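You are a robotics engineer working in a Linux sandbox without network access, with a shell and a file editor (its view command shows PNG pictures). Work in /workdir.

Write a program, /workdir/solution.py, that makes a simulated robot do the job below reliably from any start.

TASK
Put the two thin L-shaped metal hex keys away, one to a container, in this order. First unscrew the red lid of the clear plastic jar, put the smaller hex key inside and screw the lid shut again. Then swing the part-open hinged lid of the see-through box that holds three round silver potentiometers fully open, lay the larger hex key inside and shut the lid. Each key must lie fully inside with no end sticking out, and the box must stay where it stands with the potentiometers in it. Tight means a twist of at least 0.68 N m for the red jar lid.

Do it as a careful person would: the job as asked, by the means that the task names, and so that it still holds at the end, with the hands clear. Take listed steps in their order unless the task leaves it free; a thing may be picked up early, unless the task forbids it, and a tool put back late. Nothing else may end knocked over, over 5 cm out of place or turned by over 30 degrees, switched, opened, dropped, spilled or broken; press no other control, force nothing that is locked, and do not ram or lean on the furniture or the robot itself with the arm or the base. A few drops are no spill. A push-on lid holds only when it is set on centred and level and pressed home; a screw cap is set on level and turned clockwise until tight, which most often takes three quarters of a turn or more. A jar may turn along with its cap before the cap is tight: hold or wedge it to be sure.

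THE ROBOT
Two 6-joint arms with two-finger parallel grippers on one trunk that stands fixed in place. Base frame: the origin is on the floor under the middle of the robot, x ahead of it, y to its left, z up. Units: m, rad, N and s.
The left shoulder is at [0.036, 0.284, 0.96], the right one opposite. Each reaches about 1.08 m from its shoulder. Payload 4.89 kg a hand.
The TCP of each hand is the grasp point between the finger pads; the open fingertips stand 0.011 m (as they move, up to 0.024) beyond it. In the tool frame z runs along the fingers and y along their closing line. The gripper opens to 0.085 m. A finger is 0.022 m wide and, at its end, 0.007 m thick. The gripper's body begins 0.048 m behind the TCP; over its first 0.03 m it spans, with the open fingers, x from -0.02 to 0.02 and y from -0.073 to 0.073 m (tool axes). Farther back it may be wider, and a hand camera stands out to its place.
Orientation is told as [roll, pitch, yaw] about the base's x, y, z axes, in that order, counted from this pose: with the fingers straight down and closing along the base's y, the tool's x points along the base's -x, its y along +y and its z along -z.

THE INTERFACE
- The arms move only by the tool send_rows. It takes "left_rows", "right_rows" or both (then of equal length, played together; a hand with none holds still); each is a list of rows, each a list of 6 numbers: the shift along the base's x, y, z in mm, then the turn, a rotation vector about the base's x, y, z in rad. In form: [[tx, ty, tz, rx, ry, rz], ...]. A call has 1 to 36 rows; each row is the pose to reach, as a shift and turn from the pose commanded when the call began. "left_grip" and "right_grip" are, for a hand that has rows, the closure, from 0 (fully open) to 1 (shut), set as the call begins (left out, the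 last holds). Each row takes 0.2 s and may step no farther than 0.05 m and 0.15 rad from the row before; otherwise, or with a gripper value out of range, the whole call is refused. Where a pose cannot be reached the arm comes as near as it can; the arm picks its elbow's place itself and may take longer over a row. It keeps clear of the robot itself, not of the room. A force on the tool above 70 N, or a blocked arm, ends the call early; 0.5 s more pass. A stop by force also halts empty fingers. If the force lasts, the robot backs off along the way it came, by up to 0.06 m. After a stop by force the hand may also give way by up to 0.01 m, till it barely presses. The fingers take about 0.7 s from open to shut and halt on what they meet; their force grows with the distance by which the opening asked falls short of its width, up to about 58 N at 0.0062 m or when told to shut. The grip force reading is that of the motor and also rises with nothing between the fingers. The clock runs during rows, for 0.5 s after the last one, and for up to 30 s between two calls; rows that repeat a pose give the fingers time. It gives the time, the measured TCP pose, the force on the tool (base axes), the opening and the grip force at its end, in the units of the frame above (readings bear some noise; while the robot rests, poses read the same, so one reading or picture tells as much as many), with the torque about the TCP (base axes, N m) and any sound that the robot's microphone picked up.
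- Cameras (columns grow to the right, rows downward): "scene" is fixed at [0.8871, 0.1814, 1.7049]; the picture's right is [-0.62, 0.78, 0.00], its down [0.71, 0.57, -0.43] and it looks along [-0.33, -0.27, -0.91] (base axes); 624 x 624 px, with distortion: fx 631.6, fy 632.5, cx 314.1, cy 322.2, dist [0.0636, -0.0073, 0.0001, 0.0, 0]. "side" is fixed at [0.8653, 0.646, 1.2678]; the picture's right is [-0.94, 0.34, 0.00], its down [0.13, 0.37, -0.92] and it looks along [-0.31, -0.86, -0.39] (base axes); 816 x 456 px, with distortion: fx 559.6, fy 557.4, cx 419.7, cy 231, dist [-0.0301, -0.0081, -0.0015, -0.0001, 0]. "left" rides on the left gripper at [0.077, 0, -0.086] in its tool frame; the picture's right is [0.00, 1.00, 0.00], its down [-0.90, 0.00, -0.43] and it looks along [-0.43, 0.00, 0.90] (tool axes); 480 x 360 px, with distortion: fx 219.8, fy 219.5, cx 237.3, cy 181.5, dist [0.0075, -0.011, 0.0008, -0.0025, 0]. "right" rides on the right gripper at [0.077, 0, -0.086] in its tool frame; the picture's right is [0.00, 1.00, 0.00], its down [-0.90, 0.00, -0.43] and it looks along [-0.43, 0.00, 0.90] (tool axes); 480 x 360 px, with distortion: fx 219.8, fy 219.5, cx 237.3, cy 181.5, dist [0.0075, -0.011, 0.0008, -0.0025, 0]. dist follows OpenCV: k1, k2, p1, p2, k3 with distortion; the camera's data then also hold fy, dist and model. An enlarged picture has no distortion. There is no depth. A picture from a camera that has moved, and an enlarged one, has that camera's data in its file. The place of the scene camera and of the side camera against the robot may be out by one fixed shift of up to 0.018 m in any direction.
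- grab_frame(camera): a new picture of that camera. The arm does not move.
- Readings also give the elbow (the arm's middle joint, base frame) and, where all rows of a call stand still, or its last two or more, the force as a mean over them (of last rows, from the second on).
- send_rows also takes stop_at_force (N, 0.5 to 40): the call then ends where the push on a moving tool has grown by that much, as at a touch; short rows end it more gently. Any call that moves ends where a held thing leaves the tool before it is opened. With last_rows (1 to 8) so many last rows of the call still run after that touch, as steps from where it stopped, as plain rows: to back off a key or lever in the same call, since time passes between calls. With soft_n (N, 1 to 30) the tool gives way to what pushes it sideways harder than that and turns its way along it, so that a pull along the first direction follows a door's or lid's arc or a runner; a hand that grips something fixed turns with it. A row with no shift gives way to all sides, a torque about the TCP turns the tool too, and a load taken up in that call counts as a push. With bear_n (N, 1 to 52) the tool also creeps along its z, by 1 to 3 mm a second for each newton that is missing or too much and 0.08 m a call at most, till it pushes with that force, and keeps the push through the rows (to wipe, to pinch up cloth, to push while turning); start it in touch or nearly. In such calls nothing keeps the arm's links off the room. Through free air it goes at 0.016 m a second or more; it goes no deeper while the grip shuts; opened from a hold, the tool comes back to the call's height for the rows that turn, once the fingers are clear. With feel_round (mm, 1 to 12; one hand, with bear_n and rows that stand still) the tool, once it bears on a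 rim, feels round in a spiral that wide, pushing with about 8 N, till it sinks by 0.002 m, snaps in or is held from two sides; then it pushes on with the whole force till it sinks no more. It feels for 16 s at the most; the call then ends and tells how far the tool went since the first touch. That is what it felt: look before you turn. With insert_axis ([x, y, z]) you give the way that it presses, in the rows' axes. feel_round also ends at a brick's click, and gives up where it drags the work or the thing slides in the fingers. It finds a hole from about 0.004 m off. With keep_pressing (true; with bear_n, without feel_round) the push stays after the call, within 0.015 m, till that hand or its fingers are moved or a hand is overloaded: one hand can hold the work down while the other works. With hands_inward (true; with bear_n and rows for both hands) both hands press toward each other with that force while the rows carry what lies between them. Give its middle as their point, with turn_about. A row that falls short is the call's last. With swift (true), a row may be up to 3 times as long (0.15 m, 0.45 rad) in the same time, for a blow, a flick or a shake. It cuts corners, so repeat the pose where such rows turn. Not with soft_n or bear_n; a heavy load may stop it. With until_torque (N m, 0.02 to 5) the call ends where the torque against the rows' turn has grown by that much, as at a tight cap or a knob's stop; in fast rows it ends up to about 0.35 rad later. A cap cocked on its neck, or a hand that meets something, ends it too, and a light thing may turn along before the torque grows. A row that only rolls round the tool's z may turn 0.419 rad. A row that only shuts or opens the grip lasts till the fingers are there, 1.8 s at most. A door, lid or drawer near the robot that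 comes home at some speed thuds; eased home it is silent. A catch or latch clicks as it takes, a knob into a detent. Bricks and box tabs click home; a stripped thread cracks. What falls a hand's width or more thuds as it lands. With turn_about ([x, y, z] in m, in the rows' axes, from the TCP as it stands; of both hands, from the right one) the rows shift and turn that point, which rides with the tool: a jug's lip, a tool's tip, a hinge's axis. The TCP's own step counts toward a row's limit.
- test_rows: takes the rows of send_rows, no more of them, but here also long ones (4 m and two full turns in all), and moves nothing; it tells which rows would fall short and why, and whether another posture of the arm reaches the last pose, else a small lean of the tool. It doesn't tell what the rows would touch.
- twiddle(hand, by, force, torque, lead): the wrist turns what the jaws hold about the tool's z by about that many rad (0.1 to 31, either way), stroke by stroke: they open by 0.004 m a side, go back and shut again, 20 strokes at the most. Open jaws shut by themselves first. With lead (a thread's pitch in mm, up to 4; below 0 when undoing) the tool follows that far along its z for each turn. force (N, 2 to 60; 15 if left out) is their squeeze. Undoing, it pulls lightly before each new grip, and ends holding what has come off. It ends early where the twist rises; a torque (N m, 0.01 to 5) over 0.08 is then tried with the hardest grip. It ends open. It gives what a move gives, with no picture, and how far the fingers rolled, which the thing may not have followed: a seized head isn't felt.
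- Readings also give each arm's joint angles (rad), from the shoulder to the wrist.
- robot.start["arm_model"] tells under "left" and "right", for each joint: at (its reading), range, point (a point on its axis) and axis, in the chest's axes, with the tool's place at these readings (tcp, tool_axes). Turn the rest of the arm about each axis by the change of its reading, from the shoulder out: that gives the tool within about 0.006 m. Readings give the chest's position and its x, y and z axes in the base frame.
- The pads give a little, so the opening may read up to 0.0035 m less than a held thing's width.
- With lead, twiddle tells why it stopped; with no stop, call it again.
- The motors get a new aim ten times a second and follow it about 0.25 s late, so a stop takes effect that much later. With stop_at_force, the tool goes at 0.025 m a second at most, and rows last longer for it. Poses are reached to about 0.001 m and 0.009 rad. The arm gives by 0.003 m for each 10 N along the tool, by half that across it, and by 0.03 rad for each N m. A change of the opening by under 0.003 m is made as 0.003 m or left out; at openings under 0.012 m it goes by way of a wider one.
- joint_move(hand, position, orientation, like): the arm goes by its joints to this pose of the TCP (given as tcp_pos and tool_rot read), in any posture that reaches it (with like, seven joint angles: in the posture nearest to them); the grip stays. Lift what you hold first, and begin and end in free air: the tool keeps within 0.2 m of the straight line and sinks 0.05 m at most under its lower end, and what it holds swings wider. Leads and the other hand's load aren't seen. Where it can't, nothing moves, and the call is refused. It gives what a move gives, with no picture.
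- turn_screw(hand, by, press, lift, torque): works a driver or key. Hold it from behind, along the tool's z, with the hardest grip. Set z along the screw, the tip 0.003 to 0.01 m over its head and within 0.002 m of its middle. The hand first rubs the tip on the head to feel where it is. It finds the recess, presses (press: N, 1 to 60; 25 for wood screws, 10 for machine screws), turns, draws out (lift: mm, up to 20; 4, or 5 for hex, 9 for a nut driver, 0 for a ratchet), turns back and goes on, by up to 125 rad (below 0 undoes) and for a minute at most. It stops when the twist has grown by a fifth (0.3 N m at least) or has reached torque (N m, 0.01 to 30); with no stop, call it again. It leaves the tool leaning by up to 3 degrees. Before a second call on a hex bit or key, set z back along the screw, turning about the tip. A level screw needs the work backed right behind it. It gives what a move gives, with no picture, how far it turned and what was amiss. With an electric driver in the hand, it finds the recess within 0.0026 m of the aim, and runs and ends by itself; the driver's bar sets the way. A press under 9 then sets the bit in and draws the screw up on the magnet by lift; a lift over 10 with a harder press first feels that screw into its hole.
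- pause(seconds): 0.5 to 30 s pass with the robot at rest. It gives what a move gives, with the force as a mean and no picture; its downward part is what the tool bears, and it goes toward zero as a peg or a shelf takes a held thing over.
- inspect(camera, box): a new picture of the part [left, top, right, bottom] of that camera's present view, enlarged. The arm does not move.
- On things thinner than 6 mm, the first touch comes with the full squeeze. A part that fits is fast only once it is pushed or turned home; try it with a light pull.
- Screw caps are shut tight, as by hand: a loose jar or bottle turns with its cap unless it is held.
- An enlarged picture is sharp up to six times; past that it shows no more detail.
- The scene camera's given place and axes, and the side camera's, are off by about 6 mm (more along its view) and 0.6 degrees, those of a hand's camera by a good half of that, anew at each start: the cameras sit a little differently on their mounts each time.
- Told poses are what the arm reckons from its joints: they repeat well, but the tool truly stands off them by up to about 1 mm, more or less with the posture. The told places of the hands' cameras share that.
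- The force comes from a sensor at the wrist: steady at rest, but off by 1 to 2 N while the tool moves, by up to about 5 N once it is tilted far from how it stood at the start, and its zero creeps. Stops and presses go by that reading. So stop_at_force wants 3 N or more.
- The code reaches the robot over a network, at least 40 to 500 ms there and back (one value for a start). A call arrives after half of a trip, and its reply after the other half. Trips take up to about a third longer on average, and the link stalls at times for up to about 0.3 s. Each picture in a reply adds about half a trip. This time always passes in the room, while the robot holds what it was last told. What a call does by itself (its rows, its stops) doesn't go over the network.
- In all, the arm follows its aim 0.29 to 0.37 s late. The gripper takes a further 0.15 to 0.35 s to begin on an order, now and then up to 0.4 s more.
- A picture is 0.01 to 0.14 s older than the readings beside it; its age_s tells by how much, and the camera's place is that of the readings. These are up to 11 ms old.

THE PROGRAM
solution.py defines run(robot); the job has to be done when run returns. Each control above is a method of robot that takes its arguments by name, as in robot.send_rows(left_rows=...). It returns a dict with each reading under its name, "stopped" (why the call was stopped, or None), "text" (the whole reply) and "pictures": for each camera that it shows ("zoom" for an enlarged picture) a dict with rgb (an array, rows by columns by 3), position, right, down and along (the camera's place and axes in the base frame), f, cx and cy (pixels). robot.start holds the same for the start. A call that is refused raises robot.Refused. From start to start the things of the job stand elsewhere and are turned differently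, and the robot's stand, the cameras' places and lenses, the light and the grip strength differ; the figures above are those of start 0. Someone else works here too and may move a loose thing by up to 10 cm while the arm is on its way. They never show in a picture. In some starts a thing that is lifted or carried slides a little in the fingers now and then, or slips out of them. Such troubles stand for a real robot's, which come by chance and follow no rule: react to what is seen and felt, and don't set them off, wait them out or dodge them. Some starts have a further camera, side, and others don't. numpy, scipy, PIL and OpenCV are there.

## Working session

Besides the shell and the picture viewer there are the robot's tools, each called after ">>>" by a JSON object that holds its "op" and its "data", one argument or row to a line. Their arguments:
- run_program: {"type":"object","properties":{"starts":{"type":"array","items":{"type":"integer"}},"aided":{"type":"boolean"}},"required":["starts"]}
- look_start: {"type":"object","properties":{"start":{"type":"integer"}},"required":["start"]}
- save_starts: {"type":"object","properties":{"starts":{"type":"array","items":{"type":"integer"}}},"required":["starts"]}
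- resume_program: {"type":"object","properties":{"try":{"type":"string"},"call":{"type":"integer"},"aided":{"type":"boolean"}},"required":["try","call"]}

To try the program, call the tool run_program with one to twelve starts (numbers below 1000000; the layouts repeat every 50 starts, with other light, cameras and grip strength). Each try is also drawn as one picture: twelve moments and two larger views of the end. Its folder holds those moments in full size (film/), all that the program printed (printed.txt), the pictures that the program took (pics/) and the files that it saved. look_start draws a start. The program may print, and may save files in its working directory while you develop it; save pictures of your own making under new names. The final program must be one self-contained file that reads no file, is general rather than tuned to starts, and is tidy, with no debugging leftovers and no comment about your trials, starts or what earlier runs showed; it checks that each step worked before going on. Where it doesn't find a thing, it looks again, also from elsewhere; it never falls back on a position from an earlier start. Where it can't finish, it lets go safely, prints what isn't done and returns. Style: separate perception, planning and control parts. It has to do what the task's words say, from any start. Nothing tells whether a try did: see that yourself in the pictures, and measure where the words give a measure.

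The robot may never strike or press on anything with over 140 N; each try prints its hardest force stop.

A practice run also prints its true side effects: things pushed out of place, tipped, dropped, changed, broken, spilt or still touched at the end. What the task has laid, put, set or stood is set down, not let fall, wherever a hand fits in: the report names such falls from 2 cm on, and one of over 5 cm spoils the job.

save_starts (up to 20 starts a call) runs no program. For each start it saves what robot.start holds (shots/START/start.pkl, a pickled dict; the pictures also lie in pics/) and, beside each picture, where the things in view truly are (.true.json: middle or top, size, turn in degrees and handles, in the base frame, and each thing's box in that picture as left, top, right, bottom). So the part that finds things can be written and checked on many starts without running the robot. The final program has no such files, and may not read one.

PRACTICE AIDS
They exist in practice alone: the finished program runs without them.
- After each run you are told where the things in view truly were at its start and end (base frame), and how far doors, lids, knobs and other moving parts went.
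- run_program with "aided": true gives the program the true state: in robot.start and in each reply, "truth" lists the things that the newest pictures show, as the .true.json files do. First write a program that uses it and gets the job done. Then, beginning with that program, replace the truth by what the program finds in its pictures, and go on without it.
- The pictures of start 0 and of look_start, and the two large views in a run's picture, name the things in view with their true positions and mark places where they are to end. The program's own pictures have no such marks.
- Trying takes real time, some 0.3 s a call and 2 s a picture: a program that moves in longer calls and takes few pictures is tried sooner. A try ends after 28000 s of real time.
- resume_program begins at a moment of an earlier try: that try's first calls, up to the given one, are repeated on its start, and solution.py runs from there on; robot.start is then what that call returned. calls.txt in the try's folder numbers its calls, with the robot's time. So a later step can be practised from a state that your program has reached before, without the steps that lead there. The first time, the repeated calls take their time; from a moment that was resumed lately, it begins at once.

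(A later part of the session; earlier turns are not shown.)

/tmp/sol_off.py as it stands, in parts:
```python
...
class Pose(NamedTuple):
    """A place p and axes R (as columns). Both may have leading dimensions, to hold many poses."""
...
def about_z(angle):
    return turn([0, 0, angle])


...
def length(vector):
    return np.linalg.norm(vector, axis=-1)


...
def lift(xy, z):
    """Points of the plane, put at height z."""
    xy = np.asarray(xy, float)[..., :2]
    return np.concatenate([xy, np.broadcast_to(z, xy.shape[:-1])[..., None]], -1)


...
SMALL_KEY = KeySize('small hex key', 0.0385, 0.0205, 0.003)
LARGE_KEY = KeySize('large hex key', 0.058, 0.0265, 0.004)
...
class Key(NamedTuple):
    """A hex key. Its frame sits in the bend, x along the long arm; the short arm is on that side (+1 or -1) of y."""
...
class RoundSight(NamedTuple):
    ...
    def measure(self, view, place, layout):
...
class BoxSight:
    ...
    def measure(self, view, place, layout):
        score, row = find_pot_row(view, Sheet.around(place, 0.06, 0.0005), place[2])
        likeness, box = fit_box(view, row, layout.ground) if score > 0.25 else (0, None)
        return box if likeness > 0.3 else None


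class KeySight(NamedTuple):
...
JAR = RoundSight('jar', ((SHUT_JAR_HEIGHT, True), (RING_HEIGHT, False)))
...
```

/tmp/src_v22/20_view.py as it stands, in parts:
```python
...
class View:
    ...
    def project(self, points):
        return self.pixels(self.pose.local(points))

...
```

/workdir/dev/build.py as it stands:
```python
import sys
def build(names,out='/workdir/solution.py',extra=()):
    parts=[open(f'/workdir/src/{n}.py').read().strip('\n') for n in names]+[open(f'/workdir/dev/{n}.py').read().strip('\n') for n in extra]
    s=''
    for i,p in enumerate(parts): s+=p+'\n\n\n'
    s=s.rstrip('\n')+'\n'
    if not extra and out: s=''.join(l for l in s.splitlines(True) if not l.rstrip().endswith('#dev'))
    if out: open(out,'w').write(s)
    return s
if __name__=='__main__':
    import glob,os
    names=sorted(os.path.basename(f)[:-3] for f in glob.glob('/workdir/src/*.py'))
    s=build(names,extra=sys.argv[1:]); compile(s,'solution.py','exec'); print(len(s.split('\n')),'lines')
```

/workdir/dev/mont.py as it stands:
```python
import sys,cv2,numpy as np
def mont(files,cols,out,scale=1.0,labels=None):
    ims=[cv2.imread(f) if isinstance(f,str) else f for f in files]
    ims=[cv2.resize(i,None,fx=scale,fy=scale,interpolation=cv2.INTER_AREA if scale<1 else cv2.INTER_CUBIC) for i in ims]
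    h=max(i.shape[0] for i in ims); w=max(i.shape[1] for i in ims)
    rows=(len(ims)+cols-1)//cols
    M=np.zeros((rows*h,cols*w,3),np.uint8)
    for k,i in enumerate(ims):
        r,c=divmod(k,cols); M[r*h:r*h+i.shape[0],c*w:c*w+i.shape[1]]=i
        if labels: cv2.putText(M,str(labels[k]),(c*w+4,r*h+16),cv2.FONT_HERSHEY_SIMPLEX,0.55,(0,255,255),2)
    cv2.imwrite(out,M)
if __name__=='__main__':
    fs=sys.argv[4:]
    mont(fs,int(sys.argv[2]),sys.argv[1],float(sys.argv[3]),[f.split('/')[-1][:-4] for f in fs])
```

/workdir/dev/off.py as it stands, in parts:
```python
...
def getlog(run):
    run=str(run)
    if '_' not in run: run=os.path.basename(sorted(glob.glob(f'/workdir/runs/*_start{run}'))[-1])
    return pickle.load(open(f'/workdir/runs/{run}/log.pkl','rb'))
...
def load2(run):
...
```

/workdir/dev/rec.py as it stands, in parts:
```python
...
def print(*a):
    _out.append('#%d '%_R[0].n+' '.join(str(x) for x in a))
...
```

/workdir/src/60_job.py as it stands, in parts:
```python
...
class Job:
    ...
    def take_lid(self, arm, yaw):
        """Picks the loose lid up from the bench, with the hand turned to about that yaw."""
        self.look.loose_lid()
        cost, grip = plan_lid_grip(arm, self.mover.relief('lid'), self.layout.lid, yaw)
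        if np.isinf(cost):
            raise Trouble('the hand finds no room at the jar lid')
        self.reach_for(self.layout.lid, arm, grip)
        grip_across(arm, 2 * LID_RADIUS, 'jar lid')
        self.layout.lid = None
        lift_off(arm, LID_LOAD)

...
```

View /tmp/m.png

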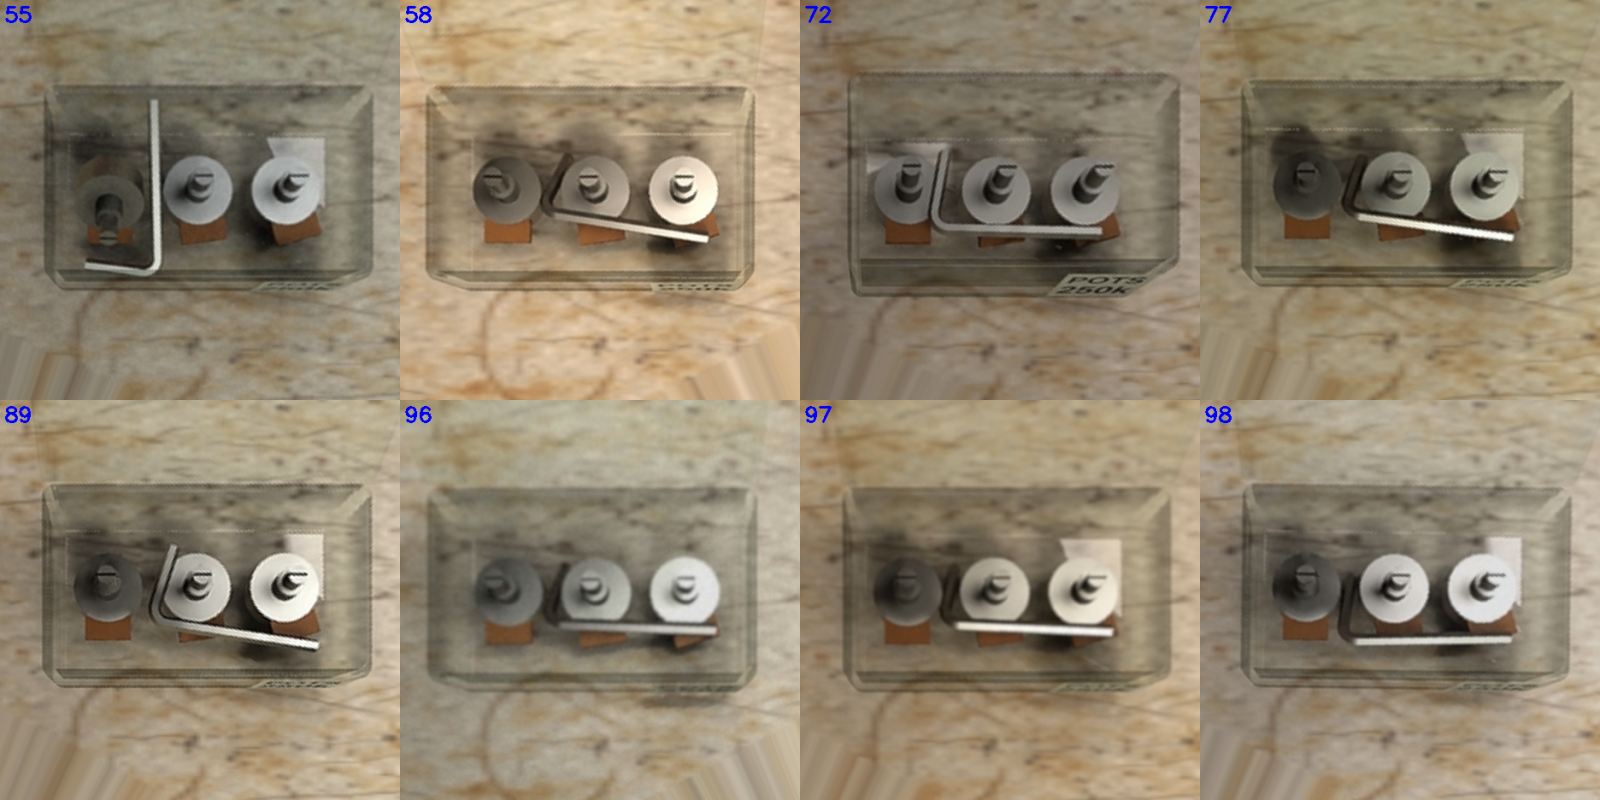

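```bash
cd /workdir && cat runs/026_start98/out.txt | tail -12; python dev/tr.py 026_start98 196 222 2>&1 | cut -c1-200; cat src/31_routes.py; cat dev/mk.sh; cat dev/world.py | head -60
```

```text
#186 Done: screw the jar shut.
#188 flap 48.7
#197 flap 120.0
#197 Done: open the box.
#205 hover look 3.7 2.8
#219 changed 864
#219 Done: lay the large key into the box.
#220 flap 120.0
#225 pressed at 0.03902037847948536
#228 flap 0.9
#228 Done: shut the box.
#230 Done: draw the hands back.
196 e/box_is_open/box/_look_near/_look_at/_face/go l13 [849.9,16.1,1024.3] y-27 w0.0
197 eve/box_is_open/box/_look_near/_look_at/glance PIC left
198 /stow_large_key/box/_look_near/_look_at/glance PIC left
199 is_near_its_place/_look_near/_look_at/_face/go l7 [862.6,113.3,986.7] y-21 w0.0
200 y_is_near_its_place/_look_near/_look_at/glance PIC left
201 key/fetch_key/pick_up/mind_the_jar/seems_moved PIC left
202 key/fetch_key/pick_up/mind_the_jar/seems_moved PIC scene
203 /fetch_key/pick_up/pinch/last_look/set_opening l1 [862.6,113.2,986.7] y-21 w20.0
204 large_key/fetch_key/pick_up/pinch/last_look/go l20 [820.2,151.8,934.2] y65 w20.0
205 e_key/fetch_key/pick_up/pinch/last_look/glance PIC left
206 tow_large_key/fetch_key/pick_up/pinch/hover/go l5 [818.4,150.0,908.9] y65 w20.0
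207 etch_key/pick_up/pinch/set_tips_down/come_down l4 [818.6,149.9,890.8] y65 w20.0
208 tch_key/pick_up/pinch/set_tips_down/touch_down l8 [818.7,149.7,883.4] y65 w20.0 STOP stopped in row 6 (left hand): the force 
209 arge_key/fetch_key/pick_up/pinch/set_tips_down l2 [818.7,149.7,883.4] y65 w20.0
210 y/fetch_key/pick_up/pinch/grip_key/set_opening l1 [818.7,149.7,883.5] y65 w4.4 K(802,136,862,-84.0,0)
211 tow_large_key/fetch_key/pick_up/pinch/lift_off l6 [818.7,149.9,909.3] y65 w4.4 K(802,136,888,-84.0,0)
212 achieve/stow_large_key/go l24 [763.0,58.9,918.3] y-43 w4.4 K(754,71,892,168.0,18)
213 achieve/stow_large_key/go l13 [806.2,16.1,941.9] y-90 w4.4 K(814,25,915,124.0,25)
214 achieve/stow_large_key/let_in l8 [805.9,15.5,916.5] y-90 w4.4 K(814,24,889,124.0,24)
215 achieve/stow_large_key/let_in/set_opening l1 [805.9,15.5,916.5] y-90 w10.0 K(811,26,874,120.0,25) B(818,30,878,-91.0,0)
216 achieve/stow_large_key/let_in l5 [806.7,16.2,951.7] y-90 w10.0
217 chieve/large_key_is_stowed/key_is_in/change/go l16 [850.2,15.8,1024.6] y-27 w10.0
218 rge_key_is_stowed/key_is_in/change/set_opening l1 [850.2,15.9,1024.6] y-27 w0.0
219 achieve/large_key_is_stowed/key_is_in/change PIC left
220 eve/box_is_shut/box/_look_near/_look_at/glance PIC left
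221 achieve/shut_box/push_flap/set_opening l1 [850.2,15.9,1024.6] y-27 w0.0
222 achieve/shut_box/push_flap/go l9 [901.2,28.9,998.9] y-2 w0.0
class Relief:
    """How high things stand on the bench: the surveyed clutter, and posts (x, y, top, radius) for all else."""
    CELL = 0.001

    def __init__(self, ground, posts):
        self.ground, self.posts = ground, posts[np.argsort(posts[:, 2])]
        self.sheet = Sheet(*WORK_AREA, self.CELL)
        self._widened = {}

    def _heights(self, margin):
        if margin not in self._widened:
            heights = np.zeros(self.sheet.shape, np.float32)
            for x, y, top, radius in self.posts:
                row, column = (np.array([x, y]) - self.sheet.low) / self.CELL
                cv2.circle(heights, (round(8 * column), round(8 * row)), round(8 * (radius + margin) / self.CELL),
                           float(top), cv2.FILLED, shift=3)
            self._widened[margin] = heights, self.ground.clutter(margin)
        return self._widened[margin]

    def room(self, points, margin):
        """How far each set of points may sink before it comes within the margin of a thing."""
        posts, clutter = self._heights(margin)
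        tops = np.maximum(posts[self.sheet.index(points)], clutter[self.ground.sheet.index(points)])
        return (points[..., 2] - tops).min(-1) - margin


ARM_RADIUS = 0.06
ARM_SKIN = np.vstack([circle(0 * UP, ARM_RADIUS, 8), circle(-0.7 * ARM_RADIUS * UP, 0.7 * ARM_RADIUS, 6)])
MARGINS = (0.003, 0.008, 0.016)
HOVER, TOP_LEVEL = 0.025, 0.24

# Where a hand is to work its joints keep this far from their limits; on the way there they may use it up.
RESERVE = 0.13

# What hangs high over the sides of the bench is not surveyed, so there the arms keep under this height.
HEADROOM, MIDDLE_HALF_WIDTH = 0.55, 0.3


def post_rows(points, radius):
    points = np.reshape(points, (-1, 3))
    return np.column_stack([points, np.full(len(points), radius)])


def key_posts(key):
    return post_rows(key.line() + key.size.thick / 2 * UP, key.size.thick / 2)


def arm_balls(arm):
    return arm.chain.place(arm.chain.solve(arm.pose, arm.flipped)[0])[1]


def arm_posts(arm):
    return np.vstack([post_rows(arm.pose.apply(hand_points(arm.opening)), 0.005),
                      post_rows(arm_balls(arm) + ARM_RADIUS * UP, ARM_RADIUS)])


def arm_silhouette(arm):
    """Convex pieces that cover the arm from its elbow on."""
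    balls = arm_balls(arm)[:, None] + 1.25 * ARM_SKIN
    return [arm.pose.apply(1.1 * hand_points(arm.opening)), *np.hstack([balls[:-1], balls[1:]])]


def margin_of(arm, relief, poses, skin, flipped=False, reserve=RESERVE):
    """For each pose the widest of the margins that hand and arm keep there; 0 if none or out of reach."""
    angles, slack = arm.chain.solve(poses, flipped)
    limbs = arm.chain.place(angles)[1][..., None, :] + ARM_SKIN
    limbs = limbs.reshape(*limbs.shape[:-3], -1, 3)
    over_bench = limbs[..., 2] - relief.ground.height
    at_the_side = (abs(limbs[..., 1]) > MIDDLE_HALF_WIDTH) & (relief.ground.inset(limbs) > -0.05)
    reachable = (slack > reserve) & ((over_bench > MARGINS[-1]) & ~(at_the_side & (over_bench > HEADROOM))).all(-1)
    points = np.concatenate([poses.apply(skin), limbs], -2)
    return reachable * np.max([margin * (relief.room(points, margin) > 0) for margin in MARGINS], 0)


def at_level(arm, pose, level):
    """The pose brought to a level, and drawn toward the shoulder as far as the reach demands."""
    inward = heading(bearing(arm.chain.base - pose.p))
    for pull in np.arange(0, 0.3, 0.02):
        via = Pose(lift(pose.p + pull * inward, level), pose.R)
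        if arm.chain.solve(via, arm.flipped)[1] > RESERVE:
            break
    return via


def sweep(arm, *corners):
    """Closely spaced poses from the present one through the corners, as the joints would go but at even heights."""
    corners = stack([arm.pose, *corners])
    way = along_line(np.column_stack([arm.chain.solve(corners, arm.flipped)[0], corners.p[:, 2]]), 0.012)
    places, axes = arm.chain.place(way[:, :-1])[0]
    return Pose(lift(places, way[:, -1]), axes)


def plan_route(arm, relief, goal):
    """The rows of a free way for the empty hand; unless the goal is near, it leads well above all."""
    bench, start, skin = relief.ground.height, arm.pose, hand_points(arm.opening)
    rises = (0.0, 0.1, 0.14, 0.18, TOP_LEVEL)[0 if apart(start.p, goal.p) < 0.1 else 2:]
    for margin, rise in itertools.product(MARGINS[::-1], rises):
        vias = [at_level(arm, end, np.clip(end.p[2], bench + rise, bench + TOP_LEVEL)) for end in (start, goal)]
        poses = sweep(arm, *vias, goal)
        from_start, from_goal = length(poses.p - start.p), length(poses.p - goal.p)
        needed = np.where(np.minimum(from_start, from_goal) < 0.025, MARGINS[0], margin) * (from_start > 0.01)
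        above_bench = poses.apply(skin)[..., 2].min(-1) - bench > needed - 0.002
        if (above_bench & (margin_of(arm, relief, poses, skin, arm.flipped, 0.0) >= needed)).all():
            return thinned(poses, 0.04)
    raise Trouble(f'no free way for the {arm.side} arm to {goal.p.round(3)}')


def cheapest_path(places, costs, step):
    """The way from the first of the places to the second, by steps that cost their length times their ends' costs."""
    near, far = spatial.KDTree(places).query_pairs(step, output_type='ndarray').T
    tolls = (length(places[near] - places[far]) + 1e-6) * (costs[near] + costs[far])
    _, before = sparse.csgraph.dijkstra(sparse.coo_array((tolls, (near, far)), shape=(len(places),) * 2),
                                        directed=False, indices=1, return_predecessors=True)
    path = [0]
    while before[path[-1]] >= 0:
        path.append(before[path[-1]])
    return places[path] if path[-1] == 1 else None


def plan_carry(arm, relief, goal):
    """The rows of a way that keeps a load low and off the bench's edge, so that it comes to no harm if it slips out."""
    ground, start, turns = relief.ground, arm.pose, sweep(arm, goal).R
    skin = np.vstack([hand_points(arm.opening), arm.load.points])
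    ends = np.array([start.p[:2], goal.p[:2] + 1e-5])

    def lowest_poses(places):
        """The hand as low as it may go at each place, turned as far as its way has come, and the cost of being there."""
        share = apart(places, ends[0]) / (apart(places, ends[0]) + apart(places, ends[1]))
        axes = turns[np.rint((1 - np.cos(math.pi * share)) / 2 * (len(turns) - 1)).astype(int)]
        points = Pose(lift(places, 0.0), axes).apply(skin)
        floor = ground.height + 0.02 - points[..., 2].min(-1)
        heights = np.array([np.maximum(floor, -relief.room(points, margin)) for margin in MARGINS])
        free = [margin_of(arm, relief, Pose(lift(places, z), axes), skin[:0], reserve=0.0) > 0 for z in heights]
        costs = np.where(free, 100 * (heights - floor) + 0.01 / np.array(MARGINS)[:, None], np.inf)
        return (Pose(lift(places, np.choose(costs.argmin(0), heights)), axes),
                costs.min(0) + 12 * np.exp(-ground.inset(places) / 0.03))

    grid = Sheet(ends.min(0) - 0.14, ends.max(0) + 0.14, 0.01).points(0.0).reshape(-1, 3)[:, :2]
    places = np.vstack([ends, grid[ground.inset(grid) > 0]])
    path = cheapest_path(places, lowest_poses(places)[1], 0.015)
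    if path is None:
        raise Trouble(f'no free way for the {arm.side} hand and its load to {goal.p.round(3)}')
    poses = lowest_poses(along_line(path, length(np.diff(path, axis=0)).sum() / 300))[0]
    way, heights = np.r_[0, np.cumsum(apart(poses.p[1:], poses.p[:-1]))], poses.p[:, 2]
    heights[[0, -1]] = np.maximum(heights[[0, -1]], [start.p[2], goal.p[2]])
    poses.p[:, 2] = (heights - 2 * abs(way - way[:, None])).max(1)
    up, down = between(start, poses.pick(0), 0.002), between(poses.pick(-1), goal, 0.002)
    return thinned(stack([start, *up, *map(poses.pick, range(len(way))), *down]), 0.014)


def thinned(poses, step, angle_step=0.11):
    """Rows out of closely spaced poses; they start and end gently."""
    turns = Rotation.from_matrix(poses.R[1:] @ poses.R[:-1].swapaxes(1, 2)).magnitude()
    spent = np.cumsum(np.r_[0, np.maximum(length(np.diff(poses.p, axis=0)) / step, turns / angle_step)])
    marks = np.linspace(0, spent[-1], math.ceil(spent[-1] / 0.9) + 2)
    marks = np.r_[marks[1] / 3, marks[1:-1], marks[-1] - marks[1] / 3, marks[-1]]
    return [poses.pick(min(index, len(spent) - 1)) for index in np.searchsorted(spent, marks)]


def plan_vantage(arm, relief, target, offset, aside):
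    """(cost, pose) from which the hand's camera sees the target freely.

    The hand stands at about that offset from it, in its own axes, and is turned aside by about that angle.
    """
    outward = bearing(target - arm.chain.base)
    options = list(itertools.product(np.radians(np.arange(-180, 180, 20)), np.radians([0, 12, 24, 36]), (0, 0.04)))
    poses = stack([Pose(target, hand_axes(outward + aside + swing, lean, outward))
                   .times(Pose(np.array(offset), np.eye(3))).backed(farther) for swing, lean, farther in options])
    eye = poses.apply(CAMERA_IN_TOOL[None])
    sight = eye + np.linspace(0, 0.75, 30)[:, None] * (target - eye)
    cost = abs(np.array(options)) @ [0.5, 2.0, 8.0] + 2.0 * (relief.room(sight, MARGINS[1]) < 0)
    skin = np.vstack([hand_points(opening) for opening in (arm.opening, FULL_OPENING / 2, FULL_OPENING)])
    cost[margin_of(arm, relief, poses, skin) < MARGINS[-1]] = np.inf
    return cost.min(), poses.pick(cost.argmin())


def park_pose(arm):
    return Pose(np.array([0.45, math.copysign(0.45, arm.chain.base[1]), arm.chain.base[2] + 0.24]), hand_axes(0.0))


def survey_poses(arm):
    """Two pairs of poses for stereo views of the arm's half of the bench, and a lower one between them."""
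    sign, level = np.sign(arm.chain.base[1]), park_pose(arm).p[2]
    stations = ((0.7, 0.04, 0, 0, 0), (0.7, -0.04, 0, 0, 0), (0.74, 0, -0.08, 90, 0),
                (0.74, -0.04, 0.05, 155, 35), (0.74, 0.04, 0.05, 155, 35))
    return [Pose(np.array([x, sign * (0.15 + aside) - 0.05, level + rise]),
                 hand_axes(-sign * radians(yaw), radians(lean), 0.0)) for x, aside, rise, yaw, lean in stations]
#!/bin/bash
# runs the mock on two cores: mk.sh seeds...
export OMP_NUM_THREADS=1; a=(); b=(); i=0
for s in "$@"; do if (( i++ % 2 )); then b+=($s); else a+=($s); fi; done
timeout 570 python -u /workdir/dev/mock.py ${a[@]} > /tmp/m1.txt 2>&1 &
timeout 570 python -u /workdir/dev/mock.py ${b[@]} > /tmp/m2.txt 2>&1; wait; cat /tmp/m1.txt /tmp/m2.txt
# offline world for planner tests: truth layouts + a recorded ground shifted along
exec(open('/workdir/dev/off.py').read())
import json,copy
def base_ground():
    if os.path.exists('/tmp/ground.pkl'): 
        d=pickle.load(open('/tmp/ground.pkl','rb')); g=Ground.__new__(Ground); g.__dict__.update(d); g.sheet=Sheet(*WORK_AREA,0.004); return g
    cal=pickle.load(open('/tmp/cal.pkl','rb')); run='013_start33'
    corr={c:Pose(*v) for c,v in cal[run][0].items()}
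    V=load(run,corr); S=[v for v in V if v.tag=='survey']; g=Ground((S[0:2],S[3:5],S[5:7]),cal[run][1])
    g.strike(np.array([0.82,-0.17]),0.06); g.strike(np.array([0.82,0.03]),0.08); g.height=0.86; g.bare|=(g.tops==0)&(apart(g.sheet.points(0),[0.82,-0.07])<0.18)&(g.inset(g.sheet.points(0))>0)&(g.sheet.points(0)[...,0]<0.92)
    d=dict(g.__dict__); d.pop('sheet'); d['_front_edge']=tuple(d['_front_edge']); pickle.dump(d,open('/tmp/ground.pkl','wb')); return g
G0=base_ground()
class FakeRobot:
    def __init__(s,st): s.start=st
def world(s):
    st=pickle.load(open(f'/workdir/shots/{s}/start.pkl','rb')); T={}
    for f in glob.glob(f'/workdir/shots/{s}/pics/*.true.json'):
        for t in json.load(open(f))['things']: T[t['name']]=t
    J=lift(T['plastic jar']['centre'],0.86); d=J[:2]-[0.82,-0.17]
    g=copy.copy(G0); sh=np.round(d/0.004).astype(int); g.tops=np.roll(G0.tops,sh,(0,1)); g.bare=np.roll(G0.bare,sh,(0,1)); g._front_edge=(0,G0._front_edge[1]+d[0]); g.tops[:30]=0
    L=Layout(g); L.jar=J; L.box=Box(Pose(lift(T['clear parts box']['centre'],0.86),np.eye(3)),radians(49.7),np.array([[0.003,y,0] for y in(-POT_PITCH,0,POT_PITCH)]))
    for size,off in((SMALL_KEY,(14.5,6.5)),(LARGE_KEY,(22.7,8))):
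        t=T[size.name]; R=about_z(radians(t['yaw']+147)); L.keys[size]=Key(size,1,Pose(lift(np.array(t['centre'])-R@np.array([*off,0])/1000,0.86+size.thick/2),R))
    return Rig(FakeRobot(st)),L
```

```bash
cd /workdir && cat src/21_survey.py src/20_view.py; cat > /tmp/a3.py <<'E'
exec(open('dev/off.py').read())
def truekey(t,size):
    off={SMALL_KEY:(14.5,6.5),LARGE_KEY:(22.7,8)}[size]
    R=about_z(radians(t['yaw']+147)); return Key(size,1,Pose(lift(np.array(t['centre'])-R@np.array([*off,0])/1000,0.86+size.thick/2),R))
for s in sys.argv[1:]:
    V,L=load2(f'026_start{s}'); log,ex=getlog(f'026_start{s}')
    o=f'{s} h={1000*(ex["height"]-0.86):.1f} '
    for c,v in V.items():
        if not v.tag.endswith('glance'): continue
        T=v.truth
        if '/jar/' in v.tag or 'hold_jar/glance' in v.tag:
            j=lift(T['plastic jar']['centre'],L.ground.height); r=JAR.measure(v,j,L)
            if r: o+=f" {'H' if 'hold_jar/glance' in v.tag else 'J'}{v.camera[0]}{(1000*(r.centre-j))[:2].round(1)}"
        elif 'key/' in v.tag and 'box/' not in v.tag and 'loose_lid' not in v.tag or v.tag.endswith('everything/_find/_look_near/_look_at/glance'):
            for size in (SMALL_KEY,LARGE_KEY):
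                t=T[size.name]
                if t['centre'][2]>0.864: continue
                k=truekey(t,size)
                if length(v.project(k.middle)-np.array(v.rgb.shape[:2])/2)>0.25*v.rgb.shape[0]: continue
                r=KeySight(size).measure(v,lift(k.middle,L.ground.height),L)
                o+=f" {'sK'[size is LARGE_KEY]}{'h' if 'last_look/glance' in v.tag else ''}{v.camera[0]}{r and (1000*(r.middle-k.middle))[:2].round(1)}"
    print(o.replace('[ ','[').replace('  ',' '))
E
(python /tmp/a3.py 55 58 65 72 76 > /tmp/o1.txt &  python /tmp/a3.py 77 89 96 97 98 > /tmp/o2.txt; wait); cut -c1-700 /tmp/o1.txt /tmp/o2.txt
```

```text
# ======================================================================================
# Perception: the bench, and where the cameras truly sit
# ======================================================================================

WORK_AREA = (0.45, -0.6), (1.25, 0.55)


def grain(view, sheet, height):
    """The fine pattern of a level plane as the view shows it, and where it shows it."""
    colours, shown = view.sample(sheet.points(height))
    grey = np.log(colours.mean(-1) + 10)
    shown = cv2.erode(np.uint8(shown), np.ones((7, 7))) > 0
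    return np.tanh(40 * (cv2.GaussianBlur(grey, (0, 0), 0.8) - cv2.GaussianBlur(grey, (0, 0), 2.5))) * shown, shown


def guess_bench_height(first, second):
    """The height of the level plane on which two views agree best."""
    sheet = Sheet(*WORK_AREA, 0.004)
    heights = np.arange(0.6, min(first.pose.p[2], second.pose.p[2]) - 0.15, 0.005)
    agreement = [np.mean(np.sign(grain(first, sheet, z)[0] * grain(second, sheet, z)[0])) for z in heights]
    return heights[np.argmax(agreement)]


def peak(scores):
    """The highest place of a table of scores, finer than its cells; None if it lies on the border."""
    row, column = np.unravel_index(scores.argmax(), scores.shape)
    if not (0 < row < scores.shape[0] - 1 and 0 < column < scores.shape[1] - 1):
        return None
    lines = np.array([scores[row - 1:row + 2, column], scores[row, column - 1:column + 2]])
    return [row, column] + (lines[:, 0] - lines[:, 2]) / (2 * (lines @ [1, -2, 1]) - 1e-9)


def matching_pixels(view, reference, height, search):
    """Pixels of two views that show the same patches of the bench."""
    sheet, half = Sheet(*WORK_AREA, 0.0015), 16
    (pattern, shown), (known, _) = grain(view, sheet, height), grain(reference, sheet, height)
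    wide, pairs = half + round(search / sheet.cell), []
    for row, column in itertools.product(*(range(wide, size - wide, 20) for size in sheet.shape)):
        patch = np.s_[row - half:row + half + 1, column - half:column + half + 1]
        if shown[patch].all():
            scores = cv2.matchTemplate(known[row - wide:row + wide + 1, column - wide:column + wide + 1],
                                       pattern[patch], cv2.TM_CCOEFF_NORMED)
            best = peak(scores)
            if best is not None and scores.max() > 0.55 and (scores > scores.max() - 0.15).sum() < 20:
                pairs.append([(row, column), (row, column) + best - (wide - half)])
    points = lift(sheet.place(np.reshape(pairs, (-1, 2, 2))), height)
    return view.project(points[:, 0]), reference.project(points[:, 1])


def calibrate(views, reference, height):
    """Corrects the cameras so that all views agree on the bench; gives the corrections and its height.

    The unknowns are each camera's shift and turn on its mount, and a small drift of each arm's reckoning.
    """
    cameras = sorted({view.camera for view in views}) + [reference.camera]
    spread = np.repeat([[0.003, 0.006, 0.0007]] * (len(cameras) - 1) + [[0.02, 0.015, 0.0]], 3, axis=1)

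    def adopt(values):
        errors = dict(zip(cameras, values[1:].reshape(spread.shape) * spread))
        corrections = {camera: Pose(error[:3], turn(error[3:6])) for camera, error in errors.items()}
        for view in (*views, reference):
            view.correction = corrections[view.camera]
        return corrections, height + 0.01 * values[0], [errors[view.camera][6:] for view in views]

    def gaps(values, matches):
        _, bench, drifts = adopt(values)
        return 1000 * np.vstack([(view.locate(own, bench - drift[2]) + drift - reference.locate(known, bench))[:, :2]
                                 for view, drift, (own, known) in zip(views, drifts, matches)])

    values = np.zeros(1 + spread.size)
    for search, tolerance in ((0.05, 2.0), (0.009, 0.7)):
        bench = adopt(values)[1]
        matches = [matching_pixels(view, reference, bench, search) for view in views]
        if sum(len(own) for own, _ in matches) < 40:
            raise Trouble('the cameras show too little of the bench in common')
        for _ in range(6):
            weights = 0.5 / np.hypot(1, length(gaps(values, matches)) / tolerance)[:, None]
            values = optimize.least_squares(lambda trial: np.r_[(weights * gaps(trial, matches)).ravel(), trial[1:]],
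                                            values, method='lm').x
    return adopt(values)[:2]

# ======================================================================================
# Perception: cameras
# ======================================================================================

class View:
    """A picture and its camera. The correction is the camera's true pose in its told frame."""

    def __init__(self, camera, picture, correction, hidden_by):
        self.camera, self.rgb = camera, picture['rgb']
        self.told = Pose(np.array(picture['position'], float),
                         np.column_stack([picture['right'], picture['down'], picture['along']]))
        self.correction = correction
        self.focal = np.array([picture['f'], picture.get('fy') or picture['f']])
        self.centre = np.array([picture['cx'], picture['cy']])
        self.distortion = picture.get('dist')
        self.size = np.array(self.rgb.shape[1::-1])
        self.open = np.ones(self.rgb.shape[:2], np.uint8)
        for part in hidden_by:
            outline = cv2.convexHull(self.pixels(self.pose.local(part)).astype(np.int32))
            cv2.fillConvexPoly(self.open, outline, 0)

    @property
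    def pose(self):
        return self.told.times(self.correction)

    def pixels(self, local):
        """Where points of the camera's own frame show in the picture."""
        flat = np.clip(local[..., :2] / np.maximum(local[..., 2:], 1e-3), -1.6, 1.6)
        if self.distortion is not None:
            k1, k2, p1, p2, k3 = self.distortion
            x, y, rr = flat[..., :1], flat[..., 1:], dot(flat, flat)[..., None]
            flat = flat * (1 + rr * (k1 + rr * (k2 + rr * k3)) + 2 * (p1 * y + p2 * x)) + rr * np.array([p2, p1])
        return flat * self.focal + self.centre

    def project(self, points):
        return self.pixels(self.pose.local(points))

    def rays(self, pixels):
        """Directions through pixels, in the base frame."""
        flat = (np.asarray(pixels, float) - self.centre) / self.focal
        for _ in range(4):
            flat = flat + (pixels - self.pixels(lift(flat, 1.0))) / self.focal
        return lift(flat, 1.0) @ self.pose.R.T

    def locate(self, pixels, height):
        """Where the rays through pixels meet a level plane."""
        rays, origin = self.rays(pixels), self.pose.p
        return origin + rays * ((height - origin[2]) / rays[..., 2:])

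    def sample(self, points, image=None):
        """The picture's colours at a table of points, and which of these points it shows."""
        where = self.project(points).astype(np.float32)
        values = cv2.remap(np.float32(self.rgb if image is None else image), where, None, cv2.INTER_LINEAR,
                           borderMode=cv2.BORDER_REPLICATE)
        return values, cv2.remap(self.open, where, None, cv2.INTER_NEAREST) > 0


class Sheet:
    """A level grid of square cells: rows run along x, columns along y."""

    def __init__(self, low, high, cell):
        self.low, self.cell = np.asarray(low, float)[:2], cell
        self.shape = tuple(np.round((np.asarray(high)[:2] - self.low) / cell).astype(int) + 1)

    @classmethod
    def around(cls, centre, reach, cell):
        return cls(centre[:2] - reach, centre[:2] + reach, cell)

    def points(self, height):
        return lift(self.place(np.stack(np.indices(self.shape), -1)), height)

    def place(self, index):
        return self.low + np.asarray(index) * self.cell

    def index(self, points):
        index = np.rint((np.asarray(points)[..., :2] - self.low) / self.cell).astype(int)
        return tuple(np.clip(index[..., axis], 0, self.shape[axis] - 1) for axis in (0, 1))

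55 h=-0.8 
58 h=-0.5 
65 h=2.6 
72 h=0.8 
76 h=0.1 
77 h=0.8 
89 h=0.5 
96 h=0.5 
97 h=-1.1 
98 h=-0.4 
```

```bash
cd /workdir && python - <<'E'
exec(open('dev/off.py').read())
V,L=load2('026_start65')
for c,v in list(V.items())[:32]: print(c,v.camera,v.tag)
E
head -20 runs/026_start65/out.txt
```

```text
scene scene 
right right 
left left 
side side 
5 scene survey/picture
7 left survey/picture
9 left survey/picture
11 left survey/picture
13 left survey/picture
15 left survey/picture
19 right survey/picture
21 right survey/picture
23 right survey/picture
25 right survey/picture
27 right survey/picture
30 scene achieve/everything/_scene_views/close_up
31 scene achieve/everything/_scene_views/close_up
32 scene achieve/everything/_scene_views/close_up
33 scene achieve/everything/_scene_views/close_up
35 right achieve/everything/jar/_find/_look_near/_look_at/glance/close_up
38 left achieve/everything/box/_find/_look_near/_look_at/glance/close_up
40 left achieve/everything/_find/_look_near/_look_at/glance/close_up
42 left achieve/everything/_find/_look_near/_look_at/glance/close_up
46 right achieve/jar_is_open/jar/_find/_look_near/_look_at/glance/close_up
50 left achieve/open_jar/hold_jar/mind_the_jar/seems_moved/close_up
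52 left achieve/open_jar/hold_jar/glance/close_up
56 right achieve/jar_is_open/jar/_find/_look_near/_look_at/glance/close_up
60 left achieve/open_jar/hold_jar/mind_the_jar/seems_moved/close_up
62 left achieve/open_jar/hold_jar/glance/close_up
66 right achieve/jar_is_open/jar/_find/_look_near/_look_at/glance/close_up
70 left achieve/open_jar/hold_jar/mind_the_jar/seems_moved/close_up
72 left achieve/open_jar/hold_jar/glance/close_up
#42 Done: find the things.
#52 holder sees [-9.2  1.8 89. ]
#52 Trouble with "open the jar": the jar is not where it was.
#62 holder sees [-8.7  1.7 89. ]
#62 Trouble with "open the jar": the jar is not where it was.
#72 holder sees [-8.7  1.6 89. ]
#72 Trouble with "open the jar": the jar is not where it was.
#82 holder sees [-8.3  2.1 89. ]
#82 Trouble with "open the jar": the jar is not where it was.
#92 holder sees [-8.3  1.3 89. ]
#92 Trouble with "open the jar": the jar is not where it was.
#102 holder sees [-8.8  1.5 89. ]
#102 Trouble with "open the jar": the jar is not where it was.
#112 holder sees [-8.9  1.6 89. ]
#112 Trouble with "open the jar": the jar is not where it was.
#122 holder sees [-8.7  1.9 89. ]
#122 Trouble with "open the jar": the jar is not where it was.
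#132 holder sees [-8.8  1.3 89. ]
#132 Trouble with "open the jar": the jar is not where it was.
#142 holder sees [-8.4  1.9 89. ]
```

```bash
cd /workdir && sed -i "s/if not v.tag.endswith('glance'): continue/if not v.tag.endswith('glance\/close_up'): continue/; s/v.tag.endswith('everything\/_find\/_look_near\/_look_at\/glance')/'everything\/_find' in v.tag/" /tmp/a3.py && export OMP_NUM_THREADS=1 && (python /tmp/a3.py 55 58 65 72 76 > /tmp/o1.txt &  python /tmp/a3.py 77 89 96 97 98 > /tmp/o2.txt; wait); cut -c1-520 /tmp/o1.txt /tmp/o2.txt
```

```text
55 h=-0.8 Jr[-0.1 1.7] Kr[1.3 1.4] sl[2. 1.5] Jr[0. 1.] Hl[-0.5 -0.9] Jr[-0.3 1.2] Jr[-0.5 2. ] Jr[-0.4 1.8] sl[2.5 1.5] shr[0.7 2.7] Jr[0. 1.6] Hl[-1.8 0.6] Jr[-0.1 1.8] Jr[-0.5 2. ] Kr[2. 1.5] Khl[1.1 -0.1] Kr[1.4 1. ]
58 h=-0.5 Jr[0.8 0.3] Kl[1.2 0.7] Kl[1.5 0.7] sr[-0.1 0.9] Jr[0.8 0.3] Hl[-2.  1.2] Jr[0.8 0.7] Jr[0.8 0.6] Jr[0.7 0.6] sr[1.1 0.3] shr[-1.9 -0.7] Jr[0.7 0.7] Hl[-2.3 1.9] Jr[0.8 1. ] Jr[0.6 0. ] Kl[0.4 2.5] KhlNone Kl[0.4 1.9] Kl[2. -0.] Khr[1.7 1.3] Kl[1.1 2.1]
65 h=2.6 Jr[1.7 1.4] Kl[0.6 2.1] sl[1.1 -0.1] Jr[1.8 1.4] Hl[-7.4 3.2] Jr[1.8 1.2] Hl[-6.9 3. ] Jr[1.8 1.5] Hl[-6.8 3. ] Jr[1.8 1. ] Hl[-6.5 3.1] Jr[2. 1.2] Hl[-6.4 2.6] Jr[2. 1.3] Hl[-6.8 2.7] Jr[2. 1.4] Hl[-6.8 3. ] Jr[2. 1.] Hl[-6.7 2.9] Jr[2. 1.4] Hl[-6.9 2.7] Jr[1.8 1. ] Hl[-6.7 2.9] Jr[2. 1.2] Hl[-7.  3.2] Jr[1.9 1.2] Hl[-6.4 2.7] Jr[1.8 1.1] Hl[-6.5 2.5] Jr[1.8 1.1] Hl[-6.9 2.7] Jr[2. 1.5] Hl[-6.5 2.6] Jr[1.8 0.8]
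72 h=0.8 Jr[0.2 0.8] Kl[1.5 1.8] Jr[0.3 0.9] Hl[-3.5 0.5] Jr[-0.1 0.7] Jr[0.1 1.3] Jr[0.4 0.9] sl[0.9 1.7] shl[-0.3 0.6] sl[1. 0.3] shr[2.1 0.4] Jr[0.1 1.2] Hl[-3.1 1. ] Jr[0.1 0.9] Jr[0.6 1.3] Kl[1.5 1.8] Khl[1.6 1.9]
76 h=0.1 Jr[0.6 0.9] Kl[1.2 1.7] Kl[2.4 1.8] Kl[1.8 1.7] Kl[0.9 1.9] sr[0.5 1.7] Jr[0.7 0.8] Hl[-1.1 -0.5] Jr[0.6 1.7] Jr[0.7 1. ] Jr[0.9 1.4] srNone srNone Jr[0.7 1. ] srNone sr[0.8 1.6] Jr[1. 1.2] Kl[1. 0.8] Kl[2.6 1.9] Jr[0.7 1.1] Kl[1.4 1.9] Kl[2.8 1.3] Jr[1. 1.] Kl[0.9 1.9] Kl[2.3 1.1]
77 h=0.8 Jr[0.1 0.2] sl[3.7 0.4] Jr[0. 0.1] Hl[-0.7 -0.6] Jr[-0.1 1. ] Jr[0. 0.6] Jr[0. 0.8] shl[3. 1.] shr[3.4 0.3] Jr[-0.1 0.7] shr[2. -3.3] Jr[-0.2 0.6] Hl[-1.5 0.1] Jr[-0.6 0.3] Jr[0.2 0.5] Kl[4.1 0.9] Khl[3. 0.8]
89 h=0.5 Jr[-0.6 0.4] Kr[0.3 1.6] sl[1.9 2.4] Jr[-0.7 0.8] Hl[-1.2 -0.9] Jr[-0.6 0.5] Jr[-0.7 0.5] Jr[-0.8 0.1] sl[2.5 2.4] sl[2.8 0.5] shr[1.3 1.1] Jr[-0.9 0.4] Hl[-1.6 -0.9] Jr[-0.7 0.6] Jr[-0.8 0.9] Kl[3.5 1.9] Khl[1.1 2.3]
96 h=0.5 Jr[0.2 0.3] Kl[2.1 2.5] sr[-0.6 0.9] Jr[0.4 0.4] Hl[-1.8 0.1] Jr[0.7 0.4] Jr[0.5 0.3] Jr[0.2 0.4] sr[-0.6 1.4] shr[-1.1 0. ] Jr[0.5 0.5] Hl[-2.  0.2] Jr[0.5 0.4] Jr[0.4 0.2] Kl[1.9 2.9] Kl[2.2 1. ] Khr[1. 1.]
97 h=-1.1 Jr[-0.5 -0.1] Kl[0.6 2.1] sl[1.6 2. ] Jr[-0.6 -0.1] Hl[-0.6 -0.3] Jr[-0.6 -0.3] Jr[-0.4 -0.2] Jr[-0.7 -0.3] sl[1.6 2.5] Jr[-0.6 -0.1] sl[-2.2 1.5] sl[-1.9 1.9] Jr[-0.7 -0.3] Hl[-1.  0.3] Jr[0.1 0.1] Jr[-0.1 -0.1] Kl[0. 1.6] Khl[0.6 1. ]
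98 h=-0.4 Jr[-0.4 0.4] Kl[2.1 2.7] sr[-1.3 -0.1] Jr[-0.4 0.4] Hl[-0.9 -2.8] Jr[-0.4 0.8] Jr[-0.5 0.5] Jr[-0.5 0.4] sr[-0.5 0.7] shr[1.2 0.1] Jr[-0.7 0.3] Hl[-1.9 -1.8] Jr[-0.8 0.1] Jr[-0.2 0.5] Kl[2.1 2.7]
```

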